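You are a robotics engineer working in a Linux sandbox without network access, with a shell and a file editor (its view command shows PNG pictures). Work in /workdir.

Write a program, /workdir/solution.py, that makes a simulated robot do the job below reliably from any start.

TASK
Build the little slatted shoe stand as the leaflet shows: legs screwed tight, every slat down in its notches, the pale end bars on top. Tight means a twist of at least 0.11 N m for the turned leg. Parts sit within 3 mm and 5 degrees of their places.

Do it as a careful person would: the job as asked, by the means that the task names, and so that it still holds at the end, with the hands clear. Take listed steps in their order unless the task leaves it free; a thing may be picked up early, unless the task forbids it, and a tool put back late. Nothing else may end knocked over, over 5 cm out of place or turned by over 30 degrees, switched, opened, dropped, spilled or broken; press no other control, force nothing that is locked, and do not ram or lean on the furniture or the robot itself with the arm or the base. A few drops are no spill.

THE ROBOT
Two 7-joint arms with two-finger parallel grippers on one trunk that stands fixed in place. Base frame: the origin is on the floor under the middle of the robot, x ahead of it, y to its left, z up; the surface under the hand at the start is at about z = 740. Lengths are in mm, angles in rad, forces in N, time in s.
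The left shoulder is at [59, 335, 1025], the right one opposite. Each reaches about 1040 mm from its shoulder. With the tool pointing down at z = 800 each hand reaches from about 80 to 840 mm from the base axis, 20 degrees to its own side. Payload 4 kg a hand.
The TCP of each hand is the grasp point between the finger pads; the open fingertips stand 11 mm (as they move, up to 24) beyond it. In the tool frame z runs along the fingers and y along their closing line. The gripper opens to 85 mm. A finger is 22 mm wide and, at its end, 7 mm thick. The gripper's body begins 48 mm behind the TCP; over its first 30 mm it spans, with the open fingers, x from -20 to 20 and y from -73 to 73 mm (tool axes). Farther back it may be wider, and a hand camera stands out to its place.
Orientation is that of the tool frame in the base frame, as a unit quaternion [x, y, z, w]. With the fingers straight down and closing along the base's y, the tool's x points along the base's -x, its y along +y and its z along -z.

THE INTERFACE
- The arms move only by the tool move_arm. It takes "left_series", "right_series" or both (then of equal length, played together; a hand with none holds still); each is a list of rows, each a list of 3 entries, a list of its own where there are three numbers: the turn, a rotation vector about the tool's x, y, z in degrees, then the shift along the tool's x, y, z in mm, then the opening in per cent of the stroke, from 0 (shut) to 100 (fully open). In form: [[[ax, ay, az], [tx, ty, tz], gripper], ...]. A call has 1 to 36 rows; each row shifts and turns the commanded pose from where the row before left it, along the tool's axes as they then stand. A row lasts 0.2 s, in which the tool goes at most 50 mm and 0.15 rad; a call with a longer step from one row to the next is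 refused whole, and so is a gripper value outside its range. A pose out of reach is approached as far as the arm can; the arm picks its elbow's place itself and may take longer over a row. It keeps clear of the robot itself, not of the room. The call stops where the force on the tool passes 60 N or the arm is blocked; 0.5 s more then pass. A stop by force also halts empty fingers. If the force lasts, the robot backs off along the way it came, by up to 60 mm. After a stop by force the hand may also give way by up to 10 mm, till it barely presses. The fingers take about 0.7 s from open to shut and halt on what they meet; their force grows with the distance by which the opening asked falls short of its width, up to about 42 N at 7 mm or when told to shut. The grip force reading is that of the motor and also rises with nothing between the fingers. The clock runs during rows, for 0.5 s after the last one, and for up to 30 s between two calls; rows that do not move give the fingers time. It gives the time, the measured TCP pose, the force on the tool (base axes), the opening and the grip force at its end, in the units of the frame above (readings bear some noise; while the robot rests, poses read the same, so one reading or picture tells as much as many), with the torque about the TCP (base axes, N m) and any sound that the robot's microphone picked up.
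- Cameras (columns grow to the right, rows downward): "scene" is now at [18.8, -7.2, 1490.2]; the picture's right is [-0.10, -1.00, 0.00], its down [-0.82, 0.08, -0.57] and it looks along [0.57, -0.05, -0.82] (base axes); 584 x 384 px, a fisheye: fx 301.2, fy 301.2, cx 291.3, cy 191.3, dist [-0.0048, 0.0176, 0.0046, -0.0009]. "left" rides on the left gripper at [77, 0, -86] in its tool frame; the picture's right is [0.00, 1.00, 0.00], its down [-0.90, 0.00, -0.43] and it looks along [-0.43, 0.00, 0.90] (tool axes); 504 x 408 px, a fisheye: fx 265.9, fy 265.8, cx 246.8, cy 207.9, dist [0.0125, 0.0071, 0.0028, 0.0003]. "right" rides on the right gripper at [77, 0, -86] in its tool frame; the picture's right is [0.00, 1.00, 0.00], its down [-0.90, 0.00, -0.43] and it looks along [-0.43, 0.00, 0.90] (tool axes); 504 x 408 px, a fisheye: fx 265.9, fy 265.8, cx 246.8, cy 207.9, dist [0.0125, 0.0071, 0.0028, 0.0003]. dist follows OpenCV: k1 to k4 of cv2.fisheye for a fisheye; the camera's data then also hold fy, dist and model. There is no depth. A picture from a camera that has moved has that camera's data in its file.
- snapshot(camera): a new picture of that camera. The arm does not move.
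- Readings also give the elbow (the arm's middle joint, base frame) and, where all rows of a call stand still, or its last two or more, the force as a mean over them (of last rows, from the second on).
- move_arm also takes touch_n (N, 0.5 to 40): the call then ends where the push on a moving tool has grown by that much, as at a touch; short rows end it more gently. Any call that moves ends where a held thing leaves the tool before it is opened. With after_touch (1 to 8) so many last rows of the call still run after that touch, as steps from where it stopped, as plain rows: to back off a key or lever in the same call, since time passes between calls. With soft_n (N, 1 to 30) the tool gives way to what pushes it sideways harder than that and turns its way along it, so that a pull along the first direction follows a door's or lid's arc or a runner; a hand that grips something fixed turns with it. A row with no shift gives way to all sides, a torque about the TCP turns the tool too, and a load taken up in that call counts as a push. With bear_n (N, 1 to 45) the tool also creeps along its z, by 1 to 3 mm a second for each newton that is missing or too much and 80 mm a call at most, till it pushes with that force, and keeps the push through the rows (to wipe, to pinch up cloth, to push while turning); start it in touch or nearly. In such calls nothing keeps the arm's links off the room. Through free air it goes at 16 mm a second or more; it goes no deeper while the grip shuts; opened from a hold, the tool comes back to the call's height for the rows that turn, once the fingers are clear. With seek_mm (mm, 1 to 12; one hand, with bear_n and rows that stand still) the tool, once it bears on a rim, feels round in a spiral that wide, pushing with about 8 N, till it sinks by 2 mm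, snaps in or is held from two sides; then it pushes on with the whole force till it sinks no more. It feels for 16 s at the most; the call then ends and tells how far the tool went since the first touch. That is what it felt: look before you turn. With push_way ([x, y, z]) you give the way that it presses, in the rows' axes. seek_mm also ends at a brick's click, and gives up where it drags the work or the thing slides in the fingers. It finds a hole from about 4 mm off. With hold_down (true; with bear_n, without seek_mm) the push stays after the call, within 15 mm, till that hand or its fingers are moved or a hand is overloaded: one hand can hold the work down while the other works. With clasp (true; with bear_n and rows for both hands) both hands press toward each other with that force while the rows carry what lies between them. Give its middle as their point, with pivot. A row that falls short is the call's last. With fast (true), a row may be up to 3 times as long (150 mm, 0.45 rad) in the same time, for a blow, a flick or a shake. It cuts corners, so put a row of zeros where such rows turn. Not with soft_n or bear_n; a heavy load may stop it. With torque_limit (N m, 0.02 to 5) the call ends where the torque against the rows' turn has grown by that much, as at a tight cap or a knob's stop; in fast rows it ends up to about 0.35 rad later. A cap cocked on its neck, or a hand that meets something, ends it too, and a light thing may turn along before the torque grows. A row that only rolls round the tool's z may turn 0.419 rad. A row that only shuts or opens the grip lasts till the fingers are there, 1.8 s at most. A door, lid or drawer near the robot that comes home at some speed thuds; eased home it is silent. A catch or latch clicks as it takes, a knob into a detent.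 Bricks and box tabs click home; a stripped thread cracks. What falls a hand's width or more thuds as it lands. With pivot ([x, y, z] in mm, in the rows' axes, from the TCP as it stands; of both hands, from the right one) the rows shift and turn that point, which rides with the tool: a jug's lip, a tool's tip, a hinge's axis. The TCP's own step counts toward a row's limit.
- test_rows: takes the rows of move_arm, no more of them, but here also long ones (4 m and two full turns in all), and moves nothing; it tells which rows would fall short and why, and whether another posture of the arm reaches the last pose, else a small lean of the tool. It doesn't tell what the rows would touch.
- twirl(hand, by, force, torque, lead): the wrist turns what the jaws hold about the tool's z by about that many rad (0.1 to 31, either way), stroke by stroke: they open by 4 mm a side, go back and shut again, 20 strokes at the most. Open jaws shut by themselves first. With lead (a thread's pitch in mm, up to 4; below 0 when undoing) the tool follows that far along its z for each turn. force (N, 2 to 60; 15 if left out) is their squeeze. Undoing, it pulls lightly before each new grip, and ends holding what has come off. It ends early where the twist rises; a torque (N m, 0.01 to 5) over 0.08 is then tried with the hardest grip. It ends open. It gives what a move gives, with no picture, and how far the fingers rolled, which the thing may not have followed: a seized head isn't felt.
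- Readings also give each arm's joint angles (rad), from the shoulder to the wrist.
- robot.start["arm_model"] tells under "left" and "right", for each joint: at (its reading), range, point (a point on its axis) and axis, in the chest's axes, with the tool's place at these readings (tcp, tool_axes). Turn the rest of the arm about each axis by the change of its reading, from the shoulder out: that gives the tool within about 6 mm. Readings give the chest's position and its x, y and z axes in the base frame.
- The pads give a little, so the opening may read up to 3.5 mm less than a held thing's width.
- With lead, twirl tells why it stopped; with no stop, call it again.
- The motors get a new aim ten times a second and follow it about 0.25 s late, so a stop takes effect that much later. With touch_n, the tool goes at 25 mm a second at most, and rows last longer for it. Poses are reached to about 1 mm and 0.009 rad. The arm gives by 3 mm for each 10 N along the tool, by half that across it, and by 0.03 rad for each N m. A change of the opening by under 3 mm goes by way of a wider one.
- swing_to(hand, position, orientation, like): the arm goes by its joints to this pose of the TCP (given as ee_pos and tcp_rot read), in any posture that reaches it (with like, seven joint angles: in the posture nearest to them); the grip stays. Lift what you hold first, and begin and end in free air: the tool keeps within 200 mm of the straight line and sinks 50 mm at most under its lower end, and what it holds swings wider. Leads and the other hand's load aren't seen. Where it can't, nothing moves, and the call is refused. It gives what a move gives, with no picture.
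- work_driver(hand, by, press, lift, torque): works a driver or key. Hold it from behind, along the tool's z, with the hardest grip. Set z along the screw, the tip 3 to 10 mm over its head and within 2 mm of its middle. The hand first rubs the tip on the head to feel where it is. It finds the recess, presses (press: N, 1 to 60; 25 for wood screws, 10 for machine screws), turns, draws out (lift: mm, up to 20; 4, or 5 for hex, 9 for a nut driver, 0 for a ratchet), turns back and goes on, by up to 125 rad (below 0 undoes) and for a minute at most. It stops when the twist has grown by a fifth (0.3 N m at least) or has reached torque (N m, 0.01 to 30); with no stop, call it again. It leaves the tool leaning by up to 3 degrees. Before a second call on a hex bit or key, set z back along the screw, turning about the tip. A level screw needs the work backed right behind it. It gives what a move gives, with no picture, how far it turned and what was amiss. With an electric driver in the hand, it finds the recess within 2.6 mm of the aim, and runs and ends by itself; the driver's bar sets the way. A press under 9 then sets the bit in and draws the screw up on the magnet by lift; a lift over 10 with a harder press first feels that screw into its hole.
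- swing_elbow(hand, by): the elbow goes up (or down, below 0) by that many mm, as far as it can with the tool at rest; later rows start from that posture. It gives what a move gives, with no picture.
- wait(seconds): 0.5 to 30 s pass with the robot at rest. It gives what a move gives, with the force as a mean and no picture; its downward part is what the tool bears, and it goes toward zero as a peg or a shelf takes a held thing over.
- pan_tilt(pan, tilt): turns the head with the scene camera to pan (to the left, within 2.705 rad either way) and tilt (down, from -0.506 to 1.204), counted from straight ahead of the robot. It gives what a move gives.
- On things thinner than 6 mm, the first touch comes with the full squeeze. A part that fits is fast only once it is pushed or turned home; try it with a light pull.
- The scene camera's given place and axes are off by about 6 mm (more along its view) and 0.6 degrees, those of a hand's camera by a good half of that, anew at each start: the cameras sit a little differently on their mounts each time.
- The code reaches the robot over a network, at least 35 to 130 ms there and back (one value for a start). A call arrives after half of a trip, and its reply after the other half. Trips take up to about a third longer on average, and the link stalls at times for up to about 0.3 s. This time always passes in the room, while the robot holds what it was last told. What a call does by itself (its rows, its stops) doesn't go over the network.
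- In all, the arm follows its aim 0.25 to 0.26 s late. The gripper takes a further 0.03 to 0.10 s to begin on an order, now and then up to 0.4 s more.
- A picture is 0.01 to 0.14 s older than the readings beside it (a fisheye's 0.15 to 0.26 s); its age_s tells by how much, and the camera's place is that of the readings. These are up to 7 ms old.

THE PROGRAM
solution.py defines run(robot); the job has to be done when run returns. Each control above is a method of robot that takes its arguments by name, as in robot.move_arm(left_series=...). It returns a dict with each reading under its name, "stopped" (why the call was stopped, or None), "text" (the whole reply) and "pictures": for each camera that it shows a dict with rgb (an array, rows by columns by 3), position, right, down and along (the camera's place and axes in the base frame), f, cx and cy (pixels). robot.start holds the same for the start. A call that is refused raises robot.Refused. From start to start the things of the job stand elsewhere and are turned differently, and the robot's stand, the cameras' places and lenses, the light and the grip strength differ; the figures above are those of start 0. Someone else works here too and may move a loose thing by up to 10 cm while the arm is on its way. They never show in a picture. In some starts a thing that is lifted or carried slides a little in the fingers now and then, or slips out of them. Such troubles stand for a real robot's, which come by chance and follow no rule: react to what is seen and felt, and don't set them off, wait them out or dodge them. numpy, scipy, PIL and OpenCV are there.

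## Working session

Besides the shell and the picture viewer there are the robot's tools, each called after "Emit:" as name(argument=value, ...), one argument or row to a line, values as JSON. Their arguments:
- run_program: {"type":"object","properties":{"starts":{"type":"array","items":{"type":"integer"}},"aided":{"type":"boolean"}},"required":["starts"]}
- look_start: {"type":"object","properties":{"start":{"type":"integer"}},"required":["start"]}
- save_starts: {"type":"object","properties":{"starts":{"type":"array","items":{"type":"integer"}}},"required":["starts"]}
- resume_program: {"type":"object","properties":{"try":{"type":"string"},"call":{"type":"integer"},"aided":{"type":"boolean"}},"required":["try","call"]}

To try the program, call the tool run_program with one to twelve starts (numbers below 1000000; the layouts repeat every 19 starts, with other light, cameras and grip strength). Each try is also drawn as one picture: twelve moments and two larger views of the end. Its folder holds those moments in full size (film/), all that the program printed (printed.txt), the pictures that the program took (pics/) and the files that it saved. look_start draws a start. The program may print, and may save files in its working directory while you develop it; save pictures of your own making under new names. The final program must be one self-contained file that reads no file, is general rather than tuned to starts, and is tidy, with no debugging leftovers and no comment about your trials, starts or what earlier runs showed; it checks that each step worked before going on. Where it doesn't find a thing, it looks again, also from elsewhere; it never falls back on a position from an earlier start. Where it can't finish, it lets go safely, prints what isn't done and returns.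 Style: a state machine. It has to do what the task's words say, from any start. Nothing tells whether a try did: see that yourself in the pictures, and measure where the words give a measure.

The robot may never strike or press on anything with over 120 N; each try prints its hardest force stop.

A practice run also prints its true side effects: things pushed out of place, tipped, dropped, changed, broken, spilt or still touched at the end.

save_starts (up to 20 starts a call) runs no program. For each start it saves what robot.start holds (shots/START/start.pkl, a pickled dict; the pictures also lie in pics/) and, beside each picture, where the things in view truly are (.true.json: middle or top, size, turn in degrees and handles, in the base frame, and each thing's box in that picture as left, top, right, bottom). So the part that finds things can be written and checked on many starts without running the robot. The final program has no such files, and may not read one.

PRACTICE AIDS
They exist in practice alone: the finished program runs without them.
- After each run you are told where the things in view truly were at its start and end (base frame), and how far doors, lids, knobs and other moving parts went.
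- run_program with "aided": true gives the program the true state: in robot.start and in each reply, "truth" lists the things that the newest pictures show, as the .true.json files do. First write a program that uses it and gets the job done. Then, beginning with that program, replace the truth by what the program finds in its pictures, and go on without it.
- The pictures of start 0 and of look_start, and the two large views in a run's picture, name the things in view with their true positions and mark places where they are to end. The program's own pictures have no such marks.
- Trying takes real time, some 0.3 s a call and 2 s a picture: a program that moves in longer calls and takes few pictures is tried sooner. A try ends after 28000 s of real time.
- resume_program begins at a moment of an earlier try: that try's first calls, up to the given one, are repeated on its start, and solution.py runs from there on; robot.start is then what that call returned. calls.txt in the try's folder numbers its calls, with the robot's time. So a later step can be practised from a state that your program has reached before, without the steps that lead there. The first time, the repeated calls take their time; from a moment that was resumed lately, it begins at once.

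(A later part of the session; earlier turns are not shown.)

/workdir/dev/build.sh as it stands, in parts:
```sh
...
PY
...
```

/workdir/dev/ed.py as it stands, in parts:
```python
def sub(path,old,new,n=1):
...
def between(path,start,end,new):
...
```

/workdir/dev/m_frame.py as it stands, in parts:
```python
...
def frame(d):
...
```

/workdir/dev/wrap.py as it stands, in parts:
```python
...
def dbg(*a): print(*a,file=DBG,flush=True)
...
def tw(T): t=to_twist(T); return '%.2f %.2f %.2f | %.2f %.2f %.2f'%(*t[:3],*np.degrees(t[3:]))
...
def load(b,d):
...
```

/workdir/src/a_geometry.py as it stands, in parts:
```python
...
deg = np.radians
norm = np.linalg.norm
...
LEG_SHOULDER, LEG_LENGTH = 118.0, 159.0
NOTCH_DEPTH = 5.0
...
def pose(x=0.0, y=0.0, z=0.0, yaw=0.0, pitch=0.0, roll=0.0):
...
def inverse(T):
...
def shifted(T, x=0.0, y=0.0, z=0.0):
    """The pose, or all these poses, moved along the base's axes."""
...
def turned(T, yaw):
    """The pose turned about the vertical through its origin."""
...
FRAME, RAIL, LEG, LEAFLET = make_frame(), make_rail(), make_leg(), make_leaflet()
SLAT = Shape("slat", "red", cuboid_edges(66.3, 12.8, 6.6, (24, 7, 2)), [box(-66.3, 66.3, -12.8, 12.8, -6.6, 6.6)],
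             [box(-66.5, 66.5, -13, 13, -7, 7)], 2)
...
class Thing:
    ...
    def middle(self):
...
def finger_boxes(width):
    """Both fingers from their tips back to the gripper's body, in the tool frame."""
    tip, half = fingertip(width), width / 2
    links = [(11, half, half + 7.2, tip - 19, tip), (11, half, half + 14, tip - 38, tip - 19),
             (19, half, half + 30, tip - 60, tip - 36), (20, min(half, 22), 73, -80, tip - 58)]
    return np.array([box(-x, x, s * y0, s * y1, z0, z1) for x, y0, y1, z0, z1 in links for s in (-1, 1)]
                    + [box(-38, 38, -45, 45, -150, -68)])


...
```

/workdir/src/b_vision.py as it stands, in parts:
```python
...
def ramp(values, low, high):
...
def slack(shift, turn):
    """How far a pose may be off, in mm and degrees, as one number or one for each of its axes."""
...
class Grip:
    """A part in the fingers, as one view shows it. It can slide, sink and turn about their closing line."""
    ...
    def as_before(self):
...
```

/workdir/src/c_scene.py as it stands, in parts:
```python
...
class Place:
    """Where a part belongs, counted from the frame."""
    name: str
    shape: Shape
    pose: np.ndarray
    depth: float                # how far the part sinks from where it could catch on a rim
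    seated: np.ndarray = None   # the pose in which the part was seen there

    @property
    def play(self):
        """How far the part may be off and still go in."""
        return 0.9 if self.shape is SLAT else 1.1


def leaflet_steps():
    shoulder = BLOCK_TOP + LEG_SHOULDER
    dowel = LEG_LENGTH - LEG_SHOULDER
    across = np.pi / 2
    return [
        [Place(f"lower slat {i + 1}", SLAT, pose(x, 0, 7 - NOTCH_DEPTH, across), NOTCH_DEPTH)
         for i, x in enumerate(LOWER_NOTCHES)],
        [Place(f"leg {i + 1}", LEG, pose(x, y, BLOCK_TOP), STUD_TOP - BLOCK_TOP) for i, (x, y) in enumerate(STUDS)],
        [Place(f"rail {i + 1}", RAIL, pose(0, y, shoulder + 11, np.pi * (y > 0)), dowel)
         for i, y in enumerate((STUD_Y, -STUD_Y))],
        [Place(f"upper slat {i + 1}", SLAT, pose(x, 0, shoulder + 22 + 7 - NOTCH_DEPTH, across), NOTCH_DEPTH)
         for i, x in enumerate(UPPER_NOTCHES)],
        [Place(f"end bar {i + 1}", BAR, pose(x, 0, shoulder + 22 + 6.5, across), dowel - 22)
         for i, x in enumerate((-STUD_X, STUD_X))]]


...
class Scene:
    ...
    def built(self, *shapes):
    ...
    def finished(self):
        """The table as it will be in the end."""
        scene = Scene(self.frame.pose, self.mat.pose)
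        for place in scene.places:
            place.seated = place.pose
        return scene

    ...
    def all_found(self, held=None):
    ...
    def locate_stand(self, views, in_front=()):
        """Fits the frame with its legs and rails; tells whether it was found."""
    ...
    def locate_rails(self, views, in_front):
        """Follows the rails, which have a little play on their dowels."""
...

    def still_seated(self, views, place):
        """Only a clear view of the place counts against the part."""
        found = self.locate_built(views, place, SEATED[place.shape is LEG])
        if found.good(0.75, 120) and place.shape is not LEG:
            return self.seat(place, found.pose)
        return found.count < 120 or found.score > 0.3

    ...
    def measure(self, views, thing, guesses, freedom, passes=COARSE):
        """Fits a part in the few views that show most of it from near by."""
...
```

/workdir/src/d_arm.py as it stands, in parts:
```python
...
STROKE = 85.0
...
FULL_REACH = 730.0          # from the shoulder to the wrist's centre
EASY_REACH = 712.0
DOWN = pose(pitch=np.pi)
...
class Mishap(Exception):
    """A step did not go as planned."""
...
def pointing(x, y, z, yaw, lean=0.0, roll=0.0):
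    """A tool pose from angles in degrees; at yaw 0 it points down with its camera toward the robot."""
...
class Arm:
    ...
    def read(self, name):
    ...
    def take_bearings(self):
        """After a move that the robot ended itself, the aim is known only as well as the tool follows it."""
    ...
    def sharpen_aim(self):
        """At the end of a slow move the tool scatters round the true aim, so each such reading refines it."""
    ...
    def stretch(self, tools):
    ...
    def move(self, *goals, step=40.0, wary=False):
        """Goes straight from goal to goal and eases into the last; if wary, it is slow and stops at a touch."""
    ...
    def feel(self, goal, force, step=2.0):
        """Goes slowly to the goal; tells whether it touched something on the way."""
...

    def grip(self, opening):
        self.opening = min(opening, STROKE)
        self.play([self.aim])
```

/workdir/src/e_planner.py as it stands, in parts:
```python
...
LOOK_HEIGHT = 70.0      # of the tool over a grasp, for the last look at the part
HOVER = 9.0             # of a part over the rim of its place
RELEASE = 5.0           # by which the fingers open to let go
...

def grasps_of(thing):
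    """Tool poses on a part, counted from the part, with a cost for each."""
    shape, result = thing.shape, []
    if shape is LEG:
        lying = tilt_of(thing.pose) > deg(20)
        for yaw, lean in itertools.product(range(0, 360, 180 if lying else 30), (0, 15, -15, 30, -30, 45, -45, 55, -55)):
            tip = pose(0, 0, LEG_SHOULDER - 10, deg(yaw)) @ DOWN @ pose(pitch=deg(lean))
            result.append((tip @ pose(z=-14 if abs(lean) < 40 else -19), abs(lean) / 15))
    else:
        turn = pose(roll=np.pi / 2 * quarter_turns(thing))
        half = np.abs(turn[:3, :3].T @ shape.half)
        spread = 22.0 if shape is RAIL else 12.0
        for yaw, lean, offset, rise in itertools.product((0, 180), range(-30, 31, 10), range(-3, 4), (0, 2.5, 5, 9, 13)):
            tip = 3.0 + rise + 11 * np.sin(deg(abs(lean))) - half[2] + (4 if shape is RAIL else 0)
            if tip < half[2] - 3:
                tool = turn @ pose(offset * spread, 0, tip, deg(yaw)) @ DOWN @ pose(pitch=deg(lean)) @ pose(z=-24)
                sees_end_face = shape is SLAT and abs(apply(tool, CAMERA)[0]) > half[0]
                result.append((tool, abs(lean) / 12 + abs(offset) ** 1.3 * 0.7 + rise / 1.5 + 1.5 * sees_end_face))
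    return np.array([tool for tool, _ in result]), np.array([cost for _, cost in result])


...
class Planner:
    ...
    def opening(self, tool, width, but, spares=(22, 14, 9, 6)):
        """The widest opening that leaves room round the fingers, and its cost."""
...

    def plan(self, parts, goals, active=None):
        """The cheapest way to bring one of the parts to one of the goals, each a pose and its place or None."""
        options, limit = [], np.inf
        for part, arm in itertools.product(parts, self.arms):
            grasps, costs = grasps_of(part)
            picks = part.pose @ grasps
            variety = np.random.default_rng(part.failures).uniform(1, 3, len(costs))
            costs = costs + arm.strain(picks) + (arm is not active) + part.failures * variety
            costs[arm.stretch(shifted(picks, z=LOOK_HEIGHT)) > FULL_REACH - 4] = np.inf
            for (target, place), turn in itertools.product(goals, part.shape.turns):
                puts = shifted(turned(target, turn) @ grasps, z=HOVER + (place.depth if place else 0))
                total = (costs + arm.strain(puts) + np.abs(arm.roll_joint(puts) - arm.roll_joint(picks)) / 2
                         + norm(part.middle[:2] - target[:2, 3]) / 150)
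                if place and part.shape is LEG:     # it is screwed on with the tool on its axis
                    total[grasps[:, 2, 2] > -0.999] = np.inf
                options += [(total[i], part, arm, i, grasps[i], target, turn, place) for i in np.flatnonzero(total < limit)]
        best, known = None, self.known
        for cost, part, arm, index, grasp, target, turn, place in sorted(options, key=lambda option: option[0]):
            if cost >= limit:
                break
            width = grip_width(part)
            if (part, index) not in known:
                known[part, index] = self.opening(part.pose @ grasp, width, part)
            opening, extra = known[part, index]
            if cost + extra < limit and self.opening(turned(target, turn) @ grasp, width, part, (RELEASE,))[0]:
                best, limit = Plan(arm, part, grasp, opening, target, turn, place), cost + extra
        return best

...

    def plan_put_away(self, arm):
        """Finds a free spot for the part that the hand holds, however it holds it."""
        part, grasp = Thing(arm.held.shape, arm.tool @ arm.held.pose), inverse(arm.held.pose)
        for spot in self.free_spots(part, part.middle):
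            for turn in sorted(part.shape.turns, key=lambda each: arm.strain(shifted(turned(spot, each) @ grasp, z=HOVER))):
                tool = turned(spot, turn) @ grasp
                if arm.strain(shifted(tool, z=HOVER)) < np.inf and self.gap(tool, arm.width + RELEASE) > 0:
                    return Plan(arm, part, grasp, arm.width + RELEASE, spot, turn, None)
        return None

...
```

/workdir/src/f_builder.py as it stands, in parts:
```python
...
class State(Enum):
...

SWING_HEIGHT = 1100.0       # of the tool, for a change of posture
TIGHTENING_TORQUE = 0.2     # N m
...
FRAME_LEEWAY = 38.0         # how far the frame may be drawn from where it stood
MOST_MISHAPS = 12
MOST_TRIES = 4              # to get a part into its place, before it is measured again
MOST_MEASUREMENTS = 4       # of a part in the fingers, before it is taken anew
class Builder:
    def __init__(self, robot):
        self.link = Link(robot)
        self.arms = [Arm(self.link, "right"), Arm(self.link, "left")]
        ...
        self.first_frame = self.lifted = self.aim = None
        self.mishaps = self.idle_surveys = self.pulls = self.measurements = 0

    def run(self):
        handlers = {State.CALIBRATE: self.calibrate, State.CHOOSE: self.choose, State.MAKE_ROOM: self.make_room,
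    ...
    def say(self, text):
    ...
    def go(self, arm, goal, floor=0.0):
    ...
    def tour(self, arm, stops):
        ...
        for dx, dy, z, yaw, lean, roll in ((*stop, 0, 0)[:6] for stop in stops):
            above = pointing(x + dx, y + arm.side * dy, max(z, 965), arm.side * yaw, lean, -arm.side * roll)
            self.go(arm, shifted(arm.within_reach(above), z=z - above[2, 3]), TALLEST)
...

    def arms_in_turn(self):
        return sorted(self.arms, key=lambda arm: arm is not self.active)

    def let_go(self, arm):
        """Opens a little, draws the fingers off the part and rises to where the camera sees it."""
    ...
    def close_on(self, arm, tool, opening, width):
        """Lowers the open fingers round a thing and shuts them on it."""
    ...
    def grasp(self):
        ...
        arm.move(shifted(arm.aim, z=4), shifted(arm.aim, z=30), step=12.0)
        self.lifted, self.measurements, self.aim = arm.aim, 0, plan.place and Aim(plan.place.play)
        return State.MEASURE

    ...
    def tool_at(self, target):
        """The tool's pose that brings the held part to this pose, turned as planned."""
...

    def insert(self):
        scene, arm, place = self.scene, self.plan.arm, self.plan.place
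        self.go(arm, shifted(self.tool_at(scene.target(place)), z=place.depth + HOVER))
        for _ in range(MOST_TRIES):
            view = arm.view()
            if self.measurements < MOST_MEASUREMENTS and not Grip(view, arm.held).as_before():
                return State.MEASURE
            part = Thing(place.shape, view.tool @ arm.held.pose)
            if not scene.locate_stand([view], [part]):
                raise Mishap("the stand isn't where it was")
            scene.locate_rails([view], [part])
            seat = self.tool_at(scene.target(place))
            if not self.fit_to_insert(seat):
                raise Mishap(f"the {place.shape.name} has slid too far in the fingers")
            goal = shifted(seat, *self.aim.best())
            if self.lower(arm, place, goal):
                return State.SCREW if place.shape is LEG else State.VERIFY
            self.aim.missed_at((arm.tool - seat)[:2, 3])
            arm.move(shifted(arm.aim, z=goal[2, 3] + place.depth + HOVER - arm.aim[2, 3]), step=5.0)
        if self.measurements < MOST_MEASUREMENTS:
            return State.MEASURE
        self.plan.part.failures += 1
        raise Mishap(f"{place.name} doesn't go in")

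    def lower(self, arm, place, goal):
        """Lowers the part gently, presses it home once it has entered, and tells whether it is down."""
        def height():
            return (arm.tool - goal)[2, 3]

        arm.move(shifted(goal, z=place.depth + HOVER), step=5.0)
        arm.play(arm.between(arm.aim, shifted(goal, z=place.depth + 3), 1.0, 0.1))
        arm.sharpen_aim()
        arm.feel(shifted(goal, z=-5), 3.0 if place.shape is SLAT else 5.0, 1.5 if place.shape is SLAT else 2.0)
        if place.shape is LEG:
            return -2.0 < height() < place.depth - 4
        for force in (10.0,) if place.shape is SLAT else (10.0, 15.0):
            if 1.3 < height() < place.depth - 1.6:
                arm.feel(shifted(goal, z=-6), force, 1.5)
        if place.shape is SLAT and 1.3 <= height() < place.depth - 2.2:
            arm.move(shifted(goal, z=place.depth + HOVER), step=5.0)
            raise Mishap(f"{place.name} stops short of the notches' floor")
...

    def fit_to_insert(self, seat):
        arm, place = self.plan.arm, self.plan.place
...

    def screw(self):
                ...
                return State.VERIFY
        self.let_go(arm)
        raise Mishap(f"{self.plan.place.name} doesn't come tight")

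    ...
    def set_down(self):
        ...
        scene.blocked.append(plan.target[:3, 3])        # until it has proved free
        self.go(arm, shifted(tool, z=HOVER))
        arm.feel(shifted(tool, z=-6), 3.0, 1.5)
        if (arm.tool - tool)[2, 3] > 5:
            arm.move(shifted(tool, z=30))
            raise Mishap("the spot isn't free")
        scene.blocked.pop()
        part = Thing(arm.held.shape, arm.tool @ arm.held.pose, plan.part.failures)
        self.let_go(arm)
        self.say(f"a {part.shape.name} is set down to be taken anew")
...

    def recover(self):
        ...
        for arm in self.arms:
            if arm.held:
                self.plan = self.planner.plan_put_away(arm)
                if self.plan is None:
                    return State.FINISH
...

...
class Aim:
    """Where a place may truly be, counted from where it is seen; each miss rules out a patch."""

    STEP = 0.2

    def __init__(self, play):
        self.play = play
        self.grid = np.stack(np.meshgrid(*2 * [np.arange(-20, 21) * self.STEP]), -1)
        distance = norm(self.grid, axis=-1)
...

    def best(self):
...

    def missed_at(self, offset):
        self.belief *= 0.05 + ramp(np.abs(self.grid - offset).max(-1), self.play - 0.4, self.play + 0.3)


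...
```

View /workdir/view/m.png

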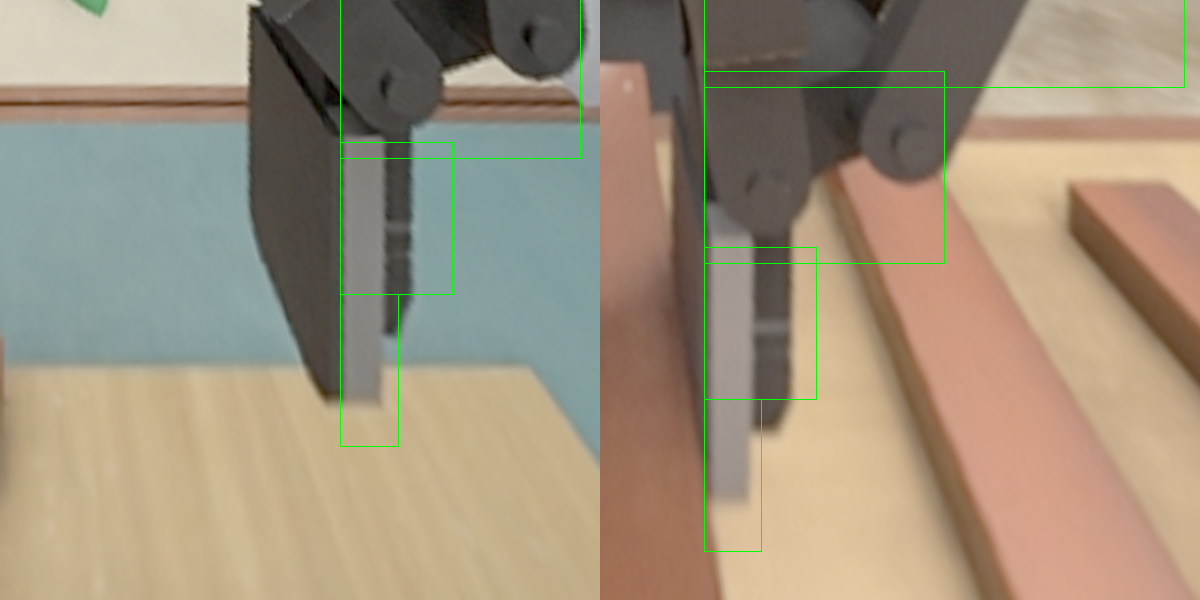

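```bash
cd /workdir; cp -r src src_ctx5; cat > dev/e1.py <<'E'
from ed import *
sub('a','''    links = [(11, half, half + 7.2, tip - 19, tip), (11, half, half + 14, tip - 38, tip - 19),
''','''    links = [(11, half, half + 7.2, tip - 38, tip), (7, half, half + 13, tip - 38, tip - 7),
''')
# ---- planner
sub('e','''def grasps_of(thing):''','''# A slat's way into its notches, where the walls guide it. Each stage tells how far the slat's lowest corner is
# moved toward its end and toward its side, and by how many degrees the slat is pitched and rolled about it.
ENTRY = [(-3.0, -2.2, 2.2, 13),     # one end rests on its notch's floor, the other on the rim
         (1.5, -2.2, 2.2, 13),      # slid against the notch's back
         (2.0, -2.2, 0, 13),        # the other end is down too
         (1.2, 1.0, 0, 9.5),        # slid against the notches' sides
         (1.2, 1.5, 0, 6),
         (1.0, 1.0, 0, 0)]          # flat


def entering(target, stage, end, side):
    """A slat's pose at a stage of its entry; end and side are the signs of its lowest corner."""
    along, across, pitch, roll = stage
    corner = SLAT.half * (end, side, -1)
    tilt = pose(end * along, side * across, 0, 0, end * deg(pitch), -side * deg(roll))
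    return target @ pose(*corner) @ tilt @ pose(*-corner)


def grasps_of(thing):''')
sub('e','''    def plan(self, parts, goals, active=None):''','''    def entry_side(self, arm, target, grasp):
        """The side toward which a slat is best rolled on its entry; None if the hand can do neither."""
        costs = {}
        for side in (-1, 1):
            first = np.array([entering(target, ENTRY[0], end, side) @ grasp for end in (-1, 1)])
            strain = arm.strain(shifted(first, z=NOTCH_DEPTH + HOVER)).max()
            gap = self.gap(shifted(entering(target, ENTRY[3], 1, side) @ grasp, z=1.5), 2 * SLAT.half[1])
            if strain < np.inf and gap > -0.5:
                costs[side] = strain - 2 * min(gap, 3.0)
        return min(costs, key=costs.get, default=None)

    def plan(self, parts, goals, active=None):''')
sub('e','''            if cost + extra < limit and self.opening(turned(target, turn) @ grasp, width, part, (RELEASE,))[0]:
                best''','''            if cost + extra >= limit or not self.opening(turned(target, turn) @ grasp, width, part, (RELEASE,))[0]:
                continue
            if not (place and part.shape is SLAT) or self.entry_side(arm, target, pose(yaw=turn) @ grasp):
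                best''')
# ---- scene
between('c','''
    @property
    def play(self):''','''

def leaflet_steps''','')
sub('c','''    def still_seated(self, views, place):''','''    def exposed_places(self):
        """The filled places on which no later part has been put, or over which none lies."""
        first = 3 if any(place.seated is not None for place in self.steps[3]) else 2 if self.built(RAIL) else 0
        return [place for step in self.steps[first:] for place in step if place.seated is not None]

    def still_seated(self, views, place):''')
# ---- builder
between('f','''    def insert(self):''','''    def fit_to_insert''','''    def insert(self):
        scene, arm, place = self.scene, self.plan.arm, self.plan.place
        hover = shifted(self.tool_at(scene.target(place)), z=place.depth + HOVER)
        self.go(arm, hover)
        for attempt in range(MOST_TRIES):
            view = arm.view()
            if self.measurements < MOST_MEASUREMENTS and not Grip(view, arm.held).as_before():
                return State.MEASURE
            part = Thing(place.shape, view.tool @ arm.held.pose)
            if not scene.locate_stand([view], [part]) and attempt > 0:
                raise Mishap("the stand isn't where it was")
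            scene.locate_rails([view], [part])
            seat = self.tool_at(scene.target(place))
            if not self.fit_to_insert(seat):
                raise Mishap(f"the {place.shape.name} has slid too far in the fingers")
            if self.tilt_in(arm, place, seat) if place.shape is SLAT else self.lower(arm, place, seat):
                return State.SCREW if place.shape is LEG else State.VERIFY
            arm.move(shifted(arm.aim, z=hover[2, 3] - arm.aim[2, 3]), step=5.0)
        if self.measurements < MOST_MEASUREMENTS:
            return State.MEASURE
        self.plan.part.failures += 1
        raise Mishap(f"{place.name} doesn't go in")

    def tilt_in(self, arm, place, seat):
        """Sets a slat in corner first, lets the notches guide it, and tells whether it is down."""
        target = self.scene.target(place)
        grasp = inverse(target) @ seat
        side = self.planner.entry_side(arm, target, grasp)
        if side is None:
            raise Mishap("the slat has slid too far in the fingers")
        self.low_end = -self.low_end        # in turn, so that the pushes don't add up to move the stand
        stages = [entering(target, stage, self.low_end, side) @ grasp for stage in ENTRY]
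        arm.move(shifted(stages[0], z=place.depth + HOVER), step=5.0)
        if not arm.feel(shifted(stages[0], z=-6), 5.0, 1.5):
            return False
        early = (arm.tool - stages[0])[2, 3]        # the slat may hang lower in the fingers than it looks
        arm.glide(*(shifted(stage, z=early + 1.8) for stage in stages))
        touched = arm.feel(shifted(stages[-1], z=early - 5), 6.0, 1.5)
        return touched and (arm.tool - seat)[2, 3] < max(early, 0) + 1.5

    def lower(self, arm, place, seat):
        """Lowers a part gently onto its stud or dowels, presses it home, and tells whether it is down."""
        def height():
            return (arm.tool - seat)[2, 3]

        goal = shifted(seat, *self.aim.best())
        arm.move(shifted(goal, z=place.depth + HOVER), step=5.0)
        arm.play(arm.between(arm.aim, shifted(goal, z=place.depth + 3), 1.0, 0.1))
        arm.sharpen_aim()
        arm.feel(shifted(goal, z=-5), 5.0)
        for force in () if place.shape is LEG else (10.0, 15.0):
            if 1.3 < height() < place.depth - 1.6:
                arm.feel(shifted(goal, z=-6), force, 1.5)
        self.aim.tried_at((arm.tool - seat)[:2, 3])
        return -3.5 < height() < 8

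''')
sub('f','''self.aim = arm.aim, 0, plan.place and Aim(plan.place.play)''','''self.aim = arm.aim, 0, Aim()''')
sub('f','''        self.mishaps = self.idle_surveys = self.pulls = self.measurements = 0
''','''        self.mishaps = self.idle_surveys = self.pulls = self.measurements = 0
        self.low_end = 1
''')
sub('f','''    STEP = 0.2

    def __init__(self, play):
        self.play = play
''','''    STEP = 0.2
    PLAY = 1.1      # how far a part may be off and still go in

    def __init__(self):
''')
sub('f','self.play','self.PLAY',0)
sub('f','def missed_at','def tried_at')
between('f','''        self.go(arm, shifted(tool, z=HOVER))
        arm.feel(shifted(tool, z=-6), 3.0, 1.5)''','''        self.let_go(arm)
        self.say(f"a {part''','''        self.go(arm, shifted(tool, z=HOVER))
        arm.feel(shifted(tool, z=-6), 3.0, 1.5)
        if (arm.tool - tool)[2, 3] > 5 and not scene.all_found(arm.held) and len(scene.blocked) < 3:
            arm.move(shifted(tool, z=30))
            raise Mishap("the spot isn't free")
        scene.blocked.pop()
        part = Thing(arm.held.shape, tool @ arm.held.pose, plan.part.failures)
''')
sub('f','''        for place in scene.places:
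            if place.seated is not None and not scene.still_seated(views, place):
''','''        for place in scene.exposed_places():
            if not (scene.still_seated(views, place) or scene.still_seated(self.look_over(scene.target(place)), place)):
''')
sub('f','''    def arms_in_turn(self):''','''    def look_over(self, T):
        """Views of a place from near by and from several sides."""
        arm = min(self.arms, key=lambda each: norm(each.shoulder - T[:3, 3]))
        x, y = (T[:3, 3] - self.scene.frame.middle)[:2] * (1, arm.side)
        z = max(T[2, 3] + LOOK_HEIGHT, TRAVEL_HEIGHT)
        return self.tour(arm, [(x, y, z, 0), (x, y + 20, z, 90), (x - 40, y, z, 170)])

    def arms_in_turn(self):''')
sub('f','max(z, 965), arm','max(z, TRAVEL_HEIGHT), arm')
sub('f','''SWING_HEIGHT = 1100.0 ''','''TRAVEL_HEIGHT = 965.0       # of the tool, over standing legs
SWING_HEIGHT = 1100.0 ''')
sub('f','MOST_MISHAPS = 12','MOST_MISHAPS = 16')
sub('d','''    def grip(self, opening):''','''    def glide(self, *goals):
        """Goes very slowly from goal to goal, without cutting the corners."""
        poses = [self.aim]
        for goal in goals:
            poses += [*self.between(poses[-1], goal, 1.0, 0.025), goal]
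        self.play(poses[1:])

    def grip(self, opening):''')
E
cd dev; python e1.py; cat t11.py; cat s.py; cat x2.py | head -40
```

```text
from lib import *
import lib
# offline: plan the whole job on the detected scenes
class FakeRobot:
    Refused=Exception
    def __init__(s,start): s.start=start
for i in map(int,sys.argv[1:]):
    F,m=pickle.load(open(f'cal{i}.pkl','rb')); M,L=pickle.load(open(f'sc{i}.pkl','rb')); F[2,3]=787
    b=Builder(FakeRobot(pickle.load(open(f'/workdir/shots/{i}/start.pkl','rb'))))
    b.scene=s=Scene(F,M); b.planner=Planner(s,b.arms); sh={x.name:x for x in PARTS}; s.loose=[Thing(sh[n],p) for n,p in L]; b.first_frame=F.copy()
    print('start',i)
    for k in range(40):
        t0=time.time(); st=b.choose(); dt=time.time()-t0
        if st is State.MAKE_ROOM: sh_=b.frame_shift(); print('  shift',sh_); s.frame.pose=shifted(s.frame.pose,*sh_); b.pulls+=1; continue
        if st is not State.LOOK: print(st); break
        p=b.plan; a=p.arm; b.active=a; pick=p.part.pose@p.grasp; put=turned(p.target,p.turn)@p.grasp
        a.aim=shifted(pick,z=30); a.held=Thing(p.part.shape,inverse(p.grasp)); s.loose.remove(p.part); a.opening=0
        b.link.readings[a.name+'_joint angles']=[0]*6+[a.roll_joint(a.aim)]; b.link.readings[a.name+'_width']=26
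        t0=time.time()
        try: r=b.planner.route(a,shifted(put,z=HOVER+(p.place.depth if p.place else 0))); rs='n%d zmax %.0f'%(len(r),max(x[2,3] for x in r))
        except Mishap as e: rs='NO ROUTE'
        print('  %-5s %-13s from %4.0f %4.0f g %s op %2.0f st %3.0f %3.0f q7 %4.0f %4.0f %s  %.1fs %.1fs'%(a.name,p.place.name if p.place else '@%.0f,%.0f'%tuple(p.target[:2,3]),*p.part.pose[:2,3],ps(p.grasp@DOWN),p.opening,a.stretch(pick),a.stretch(put),np.degrees(a.roll_joint(pick)),np.degrees(a.roll_joint(put)),rs,dt,time.time()-t0))
        a.held=None
        if p.place: p.place.seated=p.place.pose
        else: s.loose.append(Thing(p.part.shape,s.laid(p.part.shape,pose(*p.target[:3,3],yaw_of(p.target)))))
import sys,re,glob
# s.py RUNGLOB [filter]: one line for each part handled
flt=sys.argv[2] if len(sys.argv)>2 else ''
for run in sorted(glob.glob('/workdir/runs/%s*'%sys.argv[1])):
    out=[];st=''
    for l in open(run+'/debug.txt'):
        m=re.match(r'== #(\d+) t=(\d+) real=\d+ (\w+)(.*)',l)
        if m:
            st=m.group(3)
            if st=='look':
                x=re.match(r' (\w+) (.*?) -> (.*?) part .* grasp (\S+) \S+ \S+ \| \S+ (\S+)',m.group(4)); t=x.group(3)
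                out.append('%s #%s %s %s o%.0f l%.0f'%(run[-2:],m.group(1),x.group(1)[0],t if t[0].isalpha() else x.group(2)+'>spot',float(x.group(4)),float(x.group(5))))
            continue
        if not out: continue
        m=re.match(r'\s+#\d+ measure (\S+) .* change (\S+) (\S+) (\S+) \| (\S+) (\S+) (\S+)',l)
        if m: out[-1]+=' M%s(%.1f,%.1f,%.1f,%.0f)'%(m.group(1)[1:],*map(float,m.group(2,3,4,6)))
        m=re.match(r'\s+#\d+ feel (\w+) tool-goal \[\s*(\S+)\s+(\S+)\s+([^\]\s]+)',l)
        if m and st=='insert': out[-1]+=' %s%.1f'%('' if m.group(1)=='True' else '!',float(m.group(4))-3)
        m=re.match(r'\s+#\d+ fit (?!frame)(\w+|end bar) (\d\S+) n(\d+) .* moved (\S+) (\S+) (\S+) \| (\S+) (\S+) (\S+)',l)
        if m and st=='verify': out[-1]+=' V%s(%.1f,%.1f,%.1f|%.1f,%.1f,%.1f)'%(m.group(2)[1:],*map(float,m.groups()[3:]))
        if l.startswith('>>') and ' is in' not in l and 'loose' not in l: out[-1]+=' >>'+l.split(' ',2)[2].strip()[:34]
    for o in out:
        if re.search(flt,o): print(o[:260])

def run(robot):
    link=Link(robot); arms=[Arm(link,'right'),Arm(link,'left')]
    for arm in arms:
        high = shifted(arm.aim, z=max(1050 - arm.aim[2, 3], 0))
        arm.move(high, *arm.between(high, parking_pose(arm), 40.0, 0.135))
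    for arm in arms:
      for (x,y) in ((237,62),(237,arm.side*180),(300,0)):
        for yaw in (90,-90):
          out=[]
          for roll in (0,10,20,30,40):
            g=pose(x,y,752,pitch=-deg(roll))@pose(yaw=deg(yaw))@DOWN@pose(z=-24)
            if not -150<np.degrees(arm.roll_joint(g))<190: continue
            ps_=[*arm.between(arm.aim,shifted(g,z=200),60,0.25),shifted(g,z=70),g]
            r=robot.test_rows(**{arm.name+'_series':arm.rows(arm.aim,ps_)})
            t=' '.join(l for l in r['text'].split('\n') if not l.startswith(('left_','right_','chest','head','time')) and 'joints allow' not in l)
            w=apply(g,(0,0,-WRIST_LENGTH))
            print(arm.name,x,y,yaw,roll,'w',w.round(),'st %.0f'%arm.stretch(g),'n',len(ps_),t[:110])
```

```bash
cd /workdir/dev; export OMP_NUM_THREADS=1; (timeout 550 python t11.py 0 1 2 3 4 5 6 7 8 9 > o1.txt 2>&1 &) ; timeout 550 python t11.py 10 11 12 13 14 15 16 17 18 > o2.txt 2>&1; sleep 15; cat o1.txt o2.txt | grep -E "start|State|@|NO ROUTE|Error|shift|line| op 3[0-5]" | cut -c1-150
```

```text
start 0
  right @468,-437     from  622 -242 g 0.0 -0.0 20.5 | 180.0 -0.0 0.0 op 50 st 574 425 q7  -19    4 n10 zmax 841  2.5s 0.0s
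  left  @492,-77      from  752  283 g -1.8 3.1 121.5 | 120.0 15.0 0.0 op 50 st 667 563 q7   52   43 n15 zmax 1090  0.5s 0.0s
  left  @392,-78      from  568  388 g 0.0 0.0 122.0 | -150.0 -0.0 0.0 op 50 st 535 553 q7  -34  -31 n17 zmax 925  0.6s 0.0s
  left  @466,403      from  479  465 g -12.0 -23.0 0.0 | 180.0 -0.0 -90.0 op 36 st 433 423 q7    7  -31 n8 zmax 806  0.7s 0.0s
State.INSPECT
  File "/workdir/dev/t11.py", line 8, in <module>
FileNotFoundError: [Errno 2] No such file or directory: 'cal1.pkl'
  File "/workdir/dev/t11.py", line 8, in <module>
FileNotFoundError: [Errno 2] No such file or directory: 'cal10.pkl'
```

```bash
cd /workdir/dev; ls cal*.pkl sc*.pkl | tr '\n' ' '; export OMP_NUM_THREADS=1; python - <<'E'
s=open('t11.py').read()
s=s.replace("""    F,m=pickle.load(open(f'cal{i}.pkl','rb')); M,L=pickle.load(open(f'sc{i}.pkl','rb')); F[2,3]=787
""","""    rs=[r for r in sorted(glob.glob(f'/workdir/runs/0[1-9][0-9]_start{i}')) if glob.glob(r+'/state_*')]
    if rs:
        d=pickle.load(open(sorted(glob.glob(rs[-1]+'/state_*'))[0],'rb')); F,M,L=d['frame'],d['mat'],[(n,p) for n,p,_ in d['loose']]
    else:
        try: F,m=pickle.load(open(f'cal{i}.pkl','rb')); M,L=pickle.load(open(f'sc{i}.pkl','rb')); F[2,3]=787
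        except FileNotFoundError: print('start',i,'none'); continue
""")
open('t11.py','w').write(s)
E
(timeout 550 python t11.py 1 2 3 4 5 6 7 8 9 > o1.txt 2>&1 &) ; timeout 550 python t11.py 10 11 12 13 14 15 16 17 18 > o2.txt 2>&1; while pgrep -f t11.py >/dev/null; do sleep 2; done; cat o1.txt o2.txt | grep -E "start|State|@|NO ROUTE|Error|shift|line| op 3[0-5]" | cut -c1-150
```

```text
cal0.pkl cal007.pkl cal11.pkl cal14.pkl cal15.pkl cal5.pkl cal8.pkl sc0.pkl sc11.pkl sc14.pkl sc15.pkl sc5.pkl sc8.pkl start 1
  left  @341,-127     from  520 -142 g -0.0 0.0 20.5 | 0.0 -0.0 0.0 op 50 st 665 544 q7  124  111 n8 zmax 841  3.4s 0.0s
State.INSPECT
start 2
  right @690,-486     from  620 -292 g 0.0 -0.0 20.5 | 180.0 -0.0 0.0 op 50 st 569 654 q7  -14    3 n8 zmax 841  2.4s 0.0s
  left  @491,-96      from  738  191 g -1.8 3.1 121.5 | -60.0 -15.0 0.0 op 50 st 656 572 q7 -136 -139 n13 zmax 1089  0.6s 0.0s
  left  @391,-96      from  605  365 g 0.0 0.0 122.0 | -150.0 -0.0 0.0 op 50 st 567 565 q7  -37  -32 n17 zmax 934  0.9s 0.0s
State.INSPECT
start 3
  right @567,-287     from  572 -242 g 0.0 -0.0 20.5 | 180.0 -0.0 0.0 op 50 st 524 513 q7  -20  -15 n4 zmax 841  1.6s 0.0s
  left  @442,-77      from  509  201 g 0.0 0.0 122.0 | -150.0 -0.0 0.0 op 50 st 495 584 q7  -57  -57 n11 zmax 943  0.6s 0.0s
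State.INSPECT
start 4
  right @714,-367     from  519 -291 g 0.0 -0.0 20.5 | 180.0 -0.0 0.0 op 50 st 467 660 q7  -16   -7 n9 zmax 1005  2.1s 0.0s
  left  upper slat 4  from  323  209 g -12.0 -0.0 20.0 | 180.0 -0.0 0.0 op 32 st 312 648 q7  149  131 n13 zmax 995  0.4s 0.0s
State.INSPECT
start 5
  right @715,-347     from  570 -241 g 0.0 -0.0 20.5 | 180.0 -0.0 0.0 op 50 st 522 657 q7  -21  -99 n14 zmax 886  2.8s 0.0s
  left  @441,-77      from  686  351 g -0.0 -0.0 122.0 | 90.0 -0.0 0.0 op 50 st 647 583 q7   81   93 n17 zmax 1050  0.9s 0.0s
State.INSPECT
start 6
  right @391,23       from  570 -142 g 0.0 -0.0 20.5 | 180.0 -0.0 0.0 op 50 st 546 489 q7  -31   32 n14 zmax 848  4.2s 0.0s
  left  @541,-127     from  604  430 g 0.0 0.0 122.0 | -150.0 -0.0 0.0 op 50 st 571 682 q7  -30  -24 n19 zmax 1050  1.1s 0.0s
State.INSPECT
start 7 none
start 8
  shift [-36.  12.]
  right @640,204      from  671 -293 g -12.0 0.0 22.8 | 180.0 30.0 0.0 op 50 st 446 679 q7  -16  -63 n17 zmax 997  1.3s 0.0s
  left  @490,-97      from  514  316 g 0.0 0.0 122.0 | -150.0 -0.0 0.0 op 50 st 481 630 q7  -42  -55 n14 zmax 1050  0.5s 0.0s
  left  @440,-97      from  540  393 g 0.0 0.0 122.0 | -150.0 -0.0 0.0 op 50 st 509 597 q7  -33  -29 n17 zmax 906  0.5s 0.0s
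State.INSPECT
start 9
  right @717,-317     from  522 -243 g 0.0 -0.0 20.5 | 180.0 -0.0 0.0 op 50 st 476 661 q7  -21  -11 n8 zmax 1005  1.3s 0.0s
  left  @391,-78      from  520  274 g 0.0 0.0 122.0 | -150.0 -0.0 0.0 op 50 st 493 553 q7  -47  -61 n13 zmax 1050  0.4s 0.0s
  left  upper slat 1  from  301 -267 g -16.2 0.0 26.5 | 180.0 10.0 0.0 op 32 st 631 649 q7  -85  -60 n11 zmax 1002  5.2s 0.0s
State.INSPECT
start 10
  shift [-24.  12.]
  right @542,-227     from  656 -232 g -0.0 0.0 20.5 | 0.0 -0.0 0.0 op 50 st 607 498 q7  -30  -23 n6 zmax 826  4.2s 0.0s
  left  @517,-77      from  592  203 g 0.0 0.0 122.0 | -150.0 -0.0 0.0 op 50 st 573 637 q7  -54  -52 n11 zmax 1050  0.4s 0.0s
  left  @442,-77      from  802  262 g -3.6 0.0 121.5 | 180.0 15.0 0.0 op 50 st 681 506 q7  -16  -30 n17 zmax 1089  0.6s 0.0s
  left  end bar 2     from  542 -227 g 16.2 0.0 22.0 | 0.0 10.0 0.0 op 50 st 701 599 q7  -64  -30 NO ROUTE  0.1s 0.1s
State.INSPECT
start 11
  right @717,-368     from  522 -293 g 0.0 -0.0 20.5 | 180.0 -0.0 0.0 op 50 st 468 661 q7  -15   -7 n8 zmax 1005  3.7s 0.0s
  left  @391,-98      from  630  341 g 0.0 0.0 122.0 | -150.0 -0.0 0.0 op 50 st 594 569 q7  -39  -32 n17 zmax 1050  1.0s 0.0s
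State.INSPECT
start 12
  right @467,-337     from  572 -143 g 0.0 -0.0 20.5 | 180.0 -0.0 0.0 op 50 st 548 409 q7  -31  -10 n9 zmax 841  1.3s 0.0s
  left  @441,23       from  585  438 g 0.0 -0.0 122.0 | 120.0 -0.0 0.0 op 50 st 554 515 q7   61   70 n15 zmax 1050  1.3s 0.0s
  left  upper slat 2  from  388  -61 g 12.0 0.0 20.0 | 0.0 -0.0 0.0 op 32 st 523 650 q7  120  138 n10 zmax 995  0.6s 0.0s
State.INSPECT
start 13 none
start 14
  right @390,-307     from  570 -293 g 0.0 -0.0 20.5 | 180.0 -0.0 0.0 op 50 st 516 337 q7  -15  -15 n8 zmax 841  2.3s 0.0s
  left  @440,-97      from  687  336 g 0.0 0.0 122.0 | -150.0 -0.0 0.0 op 50 st 646 596 q7  -40  -29 n17 zmax 943  0.9s 0.0s
  left  @340,-97      from  440  480 g 0.0 0.0 122.0 | -150.0 -0.0 0.0 op 50 st 432 538 q7  -19   -7 n19 zmax 906  0.7s 0.0s
  right upper slat 3  from  387   76 g -12.0 -0.0 20.0 | 180.0 -0.0 0.0 op 32 st 521 599 q7  -58  -36 n11 zmax 995  0.8s 0.0s
State.INSPECT
start 15
  right @389,-387     from  519 -192 g 0.0 -0.0 20.5 | 180.0 -0.0 0.0 op 42 st 483 337 q7  -28   -1 n9 zmax 841  1.6s 0.0s
  left  @390,-57      from  625  346 g 0.0 0.0 122.0 | -150.0 -0.0 0.0 op 50 st 590 537 q7  -39  -29 n16 zmax 1090  0.5s 0.0s
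State.INSPECT
start 16
  shift [-24.  28.]
  left  @516,-98      from  790  244 g -3.1 1.8 121.5 | 150.0 15.0 0.0 op 50 st 678 569 q7   16    9 n15 zmax 1089  0.5s 0.0s
  left  @441,-98      from  467  330 g 0.0 0.0 122.0 | -150.0 -0.0 0.0 op 50 st 438 599 q7  -41  -29 n15 zmax 906  0.4s 0.0s
State.INSPECT
start 17 none
start 18 none
```

```bash
cd /workdir/dev; cat > e2.py <<'E'
from ed import *
sub('e','''            costs[arm.stretch(shifted(picks, z=LOOK_HEIGHT)) > FULL_REACH - 4] = np.inf
''','''            costs += 3 * ramp(arm.stretch(shifted(picks, z=220)), EASY_REACH, FULL_REACH + 15)   # to clear the stand
            costs[arm.stretch(shifted(picks, z=LOOK_HEIGHT)) > FULL_REACH - 4] = np.inf
''')
sub('f','''        self.plan.part.failures += 1
        raise Mishap(f"{place.name} doesn't go in")''','''        raise Mishap(f"{place.name} doesn't go in")''')
sub('f','''            if arm.held:
                self.plan = self.planner.plan_put_away(arm)
''','''            if arm.held:
                self.plan = self.planner.plan_put_away(arm, self.plan.part.failures + 1)
''')
sub('e','''    def plan_put_away(self, arm):''','''    def plan_put_away(self, arm, failures):''')
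sub('e','''Thing(arm.held.shape, arm.tool @ arm.held.pose), inverse(arm.held.pose)''','''Thing(arm.held.shape, arm.tool @ arm.held.pose, failures), inverse(arm.held.pose)''')
E
python e2.py; OMP_NUM_THREADS=1 python t11.py 10 | grep -E "ROUTE|State|bar"; ./build.sh
```

```text
  right end bar 1     from  672 -304 g 0.0 -0.0 23.0 | 180.0 -0.0 0.0 op 50 st 616 657 q7  -13  -27 n9 zmax 998  0.3s 0.0s
  left  end bar 2     from  542 -227 g 8.2 0.0 22.8 | 0.0 20.0 0.0 op 50 st 675 556 q7  -67  -32 n15 zmax 997  0.1s 0.0s
State.INSPECT
```

Emit:
run_program(
  starts=[7,13],
  aided=true,
)

```text
start 7: the program ran to its end; ended at 1262 s after 453 calls; force stops 0; side effects: none; picture: runs/014_start7/film.png
truly, at the start (base frame, mm): notched rail middle [524.0, -453.0, 751.0], turned -172.0 degrees; pale end bar middle [571.0, -142.0, 755.0], turned 0.0 degrees; notched rail middle [491.0, -334.0, 760.0], turned 0.0 degrees; pale end bar middle [571.0, -204.0, 755.0], turned 0.0 degrees; slat middle [583.0, 537.0, 756.0], turned -78.0 degrees; slat middle [344.0, 461.0, 756.0], turned 25.0 degrees; slat middle [354.0, 348.0, 756.0], turned 86.0 degrees; slat middle [388.0, 270.0, 756.0], turned -90.0 degrees; slat middle [388.0, 204.0, 756.0], turned -90.0 degrees; slat middle [388.0, 138.0, 756.0], turned -90.0 degrees; slat middle [388.0, 72.0, 756.0], turned -90.0 degrees; slat middle [388.0, 6.0, 756.0], turned -90.0 degrees; slat middle [388.0, -60.0, 756.0], turned -90.0 degrees; slat middle [388.0, -126.0, 756.0], turned -90.0 degrees; slat middle [388.0, -192.0, 756.0], turned -90.0 degrees; turned leg middle [484.0, 513.0, 828.0], turned -104.0 degrees
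truly, at the end (base frame, mm): notched rail middle [509.0, 81.0, 918.0], turned -89.0 degrees; pale end bar middle [567.0, 232.0, 936.0], turned -179.0 degrees; notched rail middle [631.0, 82.0, 918.0], turned 91.0 degrees; pale end bar middle [572.0, -68.0, 936.0], turned 0.0 degrees; slat middle [571.0, 59.0, 931.0], turned -89.0 degrees; slat middle [568.0, 147.0, 931.0], turned -89.0 degrees; slat middle [569.0, 104.0, 931.0], turned 90.0 degrees; slat middle [568.0, 191.0, 931.0], turned -89.0 degrees; slat middle [569.0, 182.0, 789.0], turned -89.0 degrees; slat middle [569.0, 132.0, 789.0], turned -89.0 degrees; slat middle [571.0, 32.0, 789.0], turned -90.0 degrees; slat middle [571.0, -18.0, 789.0], turned -89.0 degrees; slat middle [570.0, 82.0, 789.0], turned -89.0 degrees; slat middle [572.0, -28.0, 931.0], turned -89.0 degrees; slat middle [571.0, 15.0, 931.0], turned -89.0 degrees; turned leg middle [508.0, 232.0, 869.0], turned -133.0 degrees
[  1262 s] the shoe stand is built

start 13: the program ran to its end; ended at 1299 s after 481 calls; force stops 0; side effects: none; picture: runs/014_start13/film.png
truly, at the start (base frame, mm): notched rail middle [491.0, -269.0, 760.0], turned 0.0 degrees; pale end bar middle [571.0, -142.0, 755.0], turned 0.0 degrees; notched rail middle [529.0, -400.0, 757.0], turned 9.0 degrees; pale end bar middle [571.0, -204.0, 755.0], turned 0.0 degrees; slat middle [372.0, 536.0, 756.0], turned -30.0 degrees; slat middle [513.0, 522.0, 756.0], turned 96.0 degrees; slat middle [400.0, 368.0, 756.0], turned 37.0 degrees; slat middle [350.0, 258.0, 756.0], turned 93.0 degrees; slat middle [388.0, 204.0, 756.0], turned -90.0 degrees; slat middle [388.0, 138.0, 756.0], turned -90.0 degrees; slat middle [388.0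, 72.0, 756.0], turned -90.0 degrees; slat middle [388.0, 6.0, 756.0], turned -90.0 degrees; slat middle [388.0, -60.0, 756.0], turned -90.0 degrees; slat middle [388.0, -126.0, 756.0], turned -90.0 degrees; slat middle [394.0, -328.0, 756.0], turned 89.0 degrees; turned leg middle [498.0, 370.0, 828.0], turned -5.0 degrees
truly, at the end (base frame, mm): notched rail middle [505.0, 90.0, 918.0], turned -94.0 degrees; pale end bar middle [578.0, 235.0, 936.0], turned 176.0 degrees; notched rail middle [626.0, 80.0, 918.0], turned 86.0 degrees; pale end bar middle [555.0, -64.0, 936.0], turned -4.0 degrees; slat middle [567.0, 107.0, 931.0], turned -95.0 degrees; slat middle [570.0, 151.0, 931.0], turned 85.0 degrees; slat middle [575.0, 195.0, 931.0], turned 85.0 degrees; slat middle [565.0, 64.0, 931.0], turned 85.0 degrees; slat middle [573.0, 185.0, 789.0], turned -94.0 degrees; slat middle [570.0, 135.0, 789.0], turned -94.0 degrees; slat middle [563.0, 35.0, 789.0], turned -94.0 degrees; slat middle [559.0, -15.0, 789.0], turned -94.0 degrees; slat middle [566.0, 85.0, 789.0], turned -94.0 degrees; slat middle [556.0, -24.0, 931.0], turned -95.0 degrees; slat middle [560.0, 20.0, 931.0], turned 85.0 degrees; turned leg middle [614.0, -69.0, 869.0], turned -67.0 degrees
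[  1299 s] the shoe stand is built
```

```bash
cd /workdir/dev; python s.py 014 "slat" | cut -c1-130
```

```text
13 #49 l lower slat 5 o-12 l-0 M.97(-0.1,0.3,0.3,0) 2.2 2.6 V.93(-0.1,-0.3,0.9|0.2,-1.9,-0.0)
13 #67 l lower slat 4 o12 l-0 M.95(-0.7,0.4,0.3,-0) 3.2 2.4 V.92(-0.2,-0.0,0.0|-0.1,0.4,0.7)
13 #85 l lower slat 2 o12 l-0 M.89(-0.4,0.8,0.2,-0) 3.2 2.3 V.92(-0.4,0.0,1.6|-0.2,0.4,0.7)
13 #103 l lower slat 1 o12 l-0 M.96(1.1,0.6,0.1,-0) 3.1 2.3 V.90(-0.3,-0.2,-0.9|-0.1,0.9,0.4)
13 #121 l lower slat 3 o12 l-0 M.95(-0.2,0.3,0.2,-0) 3.0 2.4 V.83(-0.3,0.3,-0.8|0.2,0.3,-0.3)
13 #325 r upper slat 1 o-12 l-0 M.96(-0.0,0.9,-0.0,-0) 2.8 2.4 V.82(0.1,-0.3,-0.0|-0.1,-0.8,-0.6)
13 #343 r upper slat 3 o-12 l-0 M.96(-0.3,0.5,0.1,-0) 2.5 3.0 V.88(0.3,-0.1,-1.7|-0.2,-0.7,-0.1)
13 #361 r upper slat 2 o12 l-0 M.98(0.0,-1.0,0.1,-0) 2.8 2.5 V.94(0.1,0.1,-1.3|-0.2,-1.1,0.0)
13 #379 l upper slat 6 o12 l-0 M.00(-1.3,-0.5,0.2,-0) 2.5 2.9 V.84(0.1,-0.3,2.2|-0.1,-1.6,-0.4)
13 #398 l upper slat 5 o-12 l-0 M.00(0.4,0.4,0.3,0) 3.2 2.2 V.88(-0.6,-0.2,2.5|-0.1,-1.5,0.2)
13 #416 l upper slat 4 o-12 l-0 M.96(0.7,0.4,0.1,0) 3.2 2.5 V.90(-0.1,0.1,0.7|0.2,-0.7,-0.9)
t7 #49 l lower slat 5 o-12 l-0 M.93(-0.2,-0.3,0.1,0) 2.9 2.7 V.92(0.2,0.4,-1.4|-0.1,-0.2,-0.1)
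t7 #67 l lower slat 4 o12 l-0 M.90(-0.1,0.2,0.1,-0) 3.0 2.5 V.90(-0.4,0.4,-1.0|-0.3,0.7,0.9)
t7 #85 l lower slat 2 o12 l-0 M.87(-0.7,0.4,0.3,-0) 3.1 2.5 V.88(0.5,-0.2,2.1|-0.2,0.6,0.6)
t7 #103 l lower slat 1 o12 l-0 M.93(0.1,0.1,0.4,-0) 3.3 2.5 V.79(-0.5,-0.4,-1.7|0.0,-0.1,0.3)
t7 #121 l lower slat 3 o12 l-0 M.96(-0.6,0.3,0.2,-0) 2.8 2.5 V.83(0.7,-0.4,-0.5|0.2,1.1,0.2)
t7 #294 r upper slat 1 o12 l-0 M.00(0.1,-0.6,-0.0,0) 3.2 2.3 V.85(-0.9,0.2,0.2|0.0,1.1,0.1)
t7 #312 r upper slat 2 o-12 l-0 M.00(-0.2,-0.6,0.1,-0) 3.3 2.2 V.92(-0.4,-0.1,-0.3|-0.2,0.8,-0.3)
t7 #330 l upper slat 6 o-12 l-0 M.97(-0.2,-0.4,0.2,-0) 3.0 2.6 V.82(-0.1,0.8,2.8|0.1,-1.0,0.9)
t7 #349 l upper slat 4 o12 l-0 M.93(0.1,0.4,0.1,0) 3.5 2.2 V.84(0.8,-0.2,-0.6|0.1,0.4,0.3)
t7 #367 l upper slat 5 o12 l-0 M.99(-0.2,0.8,0.3,-0) -0.0 5.6 V.87(0.1,-0.5,1.3|0.1,2.7,0.2)
t7 #385 l upper slat 3 o-12 l-0 M.00(0.2,-0.1,0.1,0) M.92(-0.5,-0.0,0.1,-0) 3.1 2.5 V.83(-0.2,1.2,-1.1|-0.1,-0.3,1.0)
```

```bash
cd /workdir/dev; cat > x3.py <<'E'

def _choose(self):
    scene=self.scene; arm=self.arms[1]
    if not hasattr(self,'did'):
        self.did=1
        slats=sorted([t for t in scene.loose if t.shape is SLAT],key=lambda t:norm(t.middle[:2]-(388,200)))
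        for part,force,way in ((slats[0],4.0,(0,15)),(slats[0],8.0,(0,-25)),(slats[0],5.0,(-30,0))):
            tool=pointing(*part.middle[:2],part.middle[2]+7+24.2,0)
            arm.opening=0
            self.go(arm,shifted(tool,z=15))
            arm.feel(shifted(tool,z=-6),2.0,1.5)
            arm.play(arm.between(arm.aim,shifted(arm.aim,*way),3.0,0.1),bear_n=force)
            dbg('F',arm.read('ft_force'),arm.tool[:3,3]-tool[:3,3]); arm.take_bearings()
            arm.opening=STROKE; arm.move(shifted(arm.aim,z=15)); arm.move(shifted(arm.aim,z=50))
            before=part.pose; v=arm.view()
            fs=[scene.measure([v],part,[shifted(before,*(np.array(way)*k))],slack(5,(1,1,8))) for k in (0,.5,1)]
            f=max(fs,key=lambda f:f.score); part.pose=f.pose
            dbg('DRAG',force,way,f.score,(f.pose-before)[:3,3],tw(inverse(before)@f.pose))
        # drop a leg
        leg=min([t for t in scene.loose if t.shape is LEG],key=lambda t:t.middle[1])
        g=leg.pose@pose(0,0,LEG_SHOULDER-10,deg(90))@DOWN@pose(z=-14)
        g=pointing(*g[:3,3],90)
        self.go(arm,shifted(g,z=70)); self.close_on(arm,g,50,28); scene.loose.remove(leg)
        arm.move(shifted(arm.aim,z=60)); arm.move(pointing(arm.aim[0,3]-20,arm.aim[1,3]-30,arm.aim[2,3],90,0,20)); arm.grip(60)
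        arm.move(shifted(arm.aim,z=60))
        scene.steps[0][:]=[]
        return State.SURVEY
    if len(scene.built(LEG))==4: return State.FINISH
    return _choose0(self)
_choose0=Builder.choose; Builder.choose=_choose
E
ls ../runs/014_start7/state_* | head -3; ./build.sh resume 014_start7 49 dev/x3.py
```

```text
../runs/014_start7/state_0049.pkl
../runs/014_start7/state_0067.pkl
../runs/014_start7/state_0085.pkl
```

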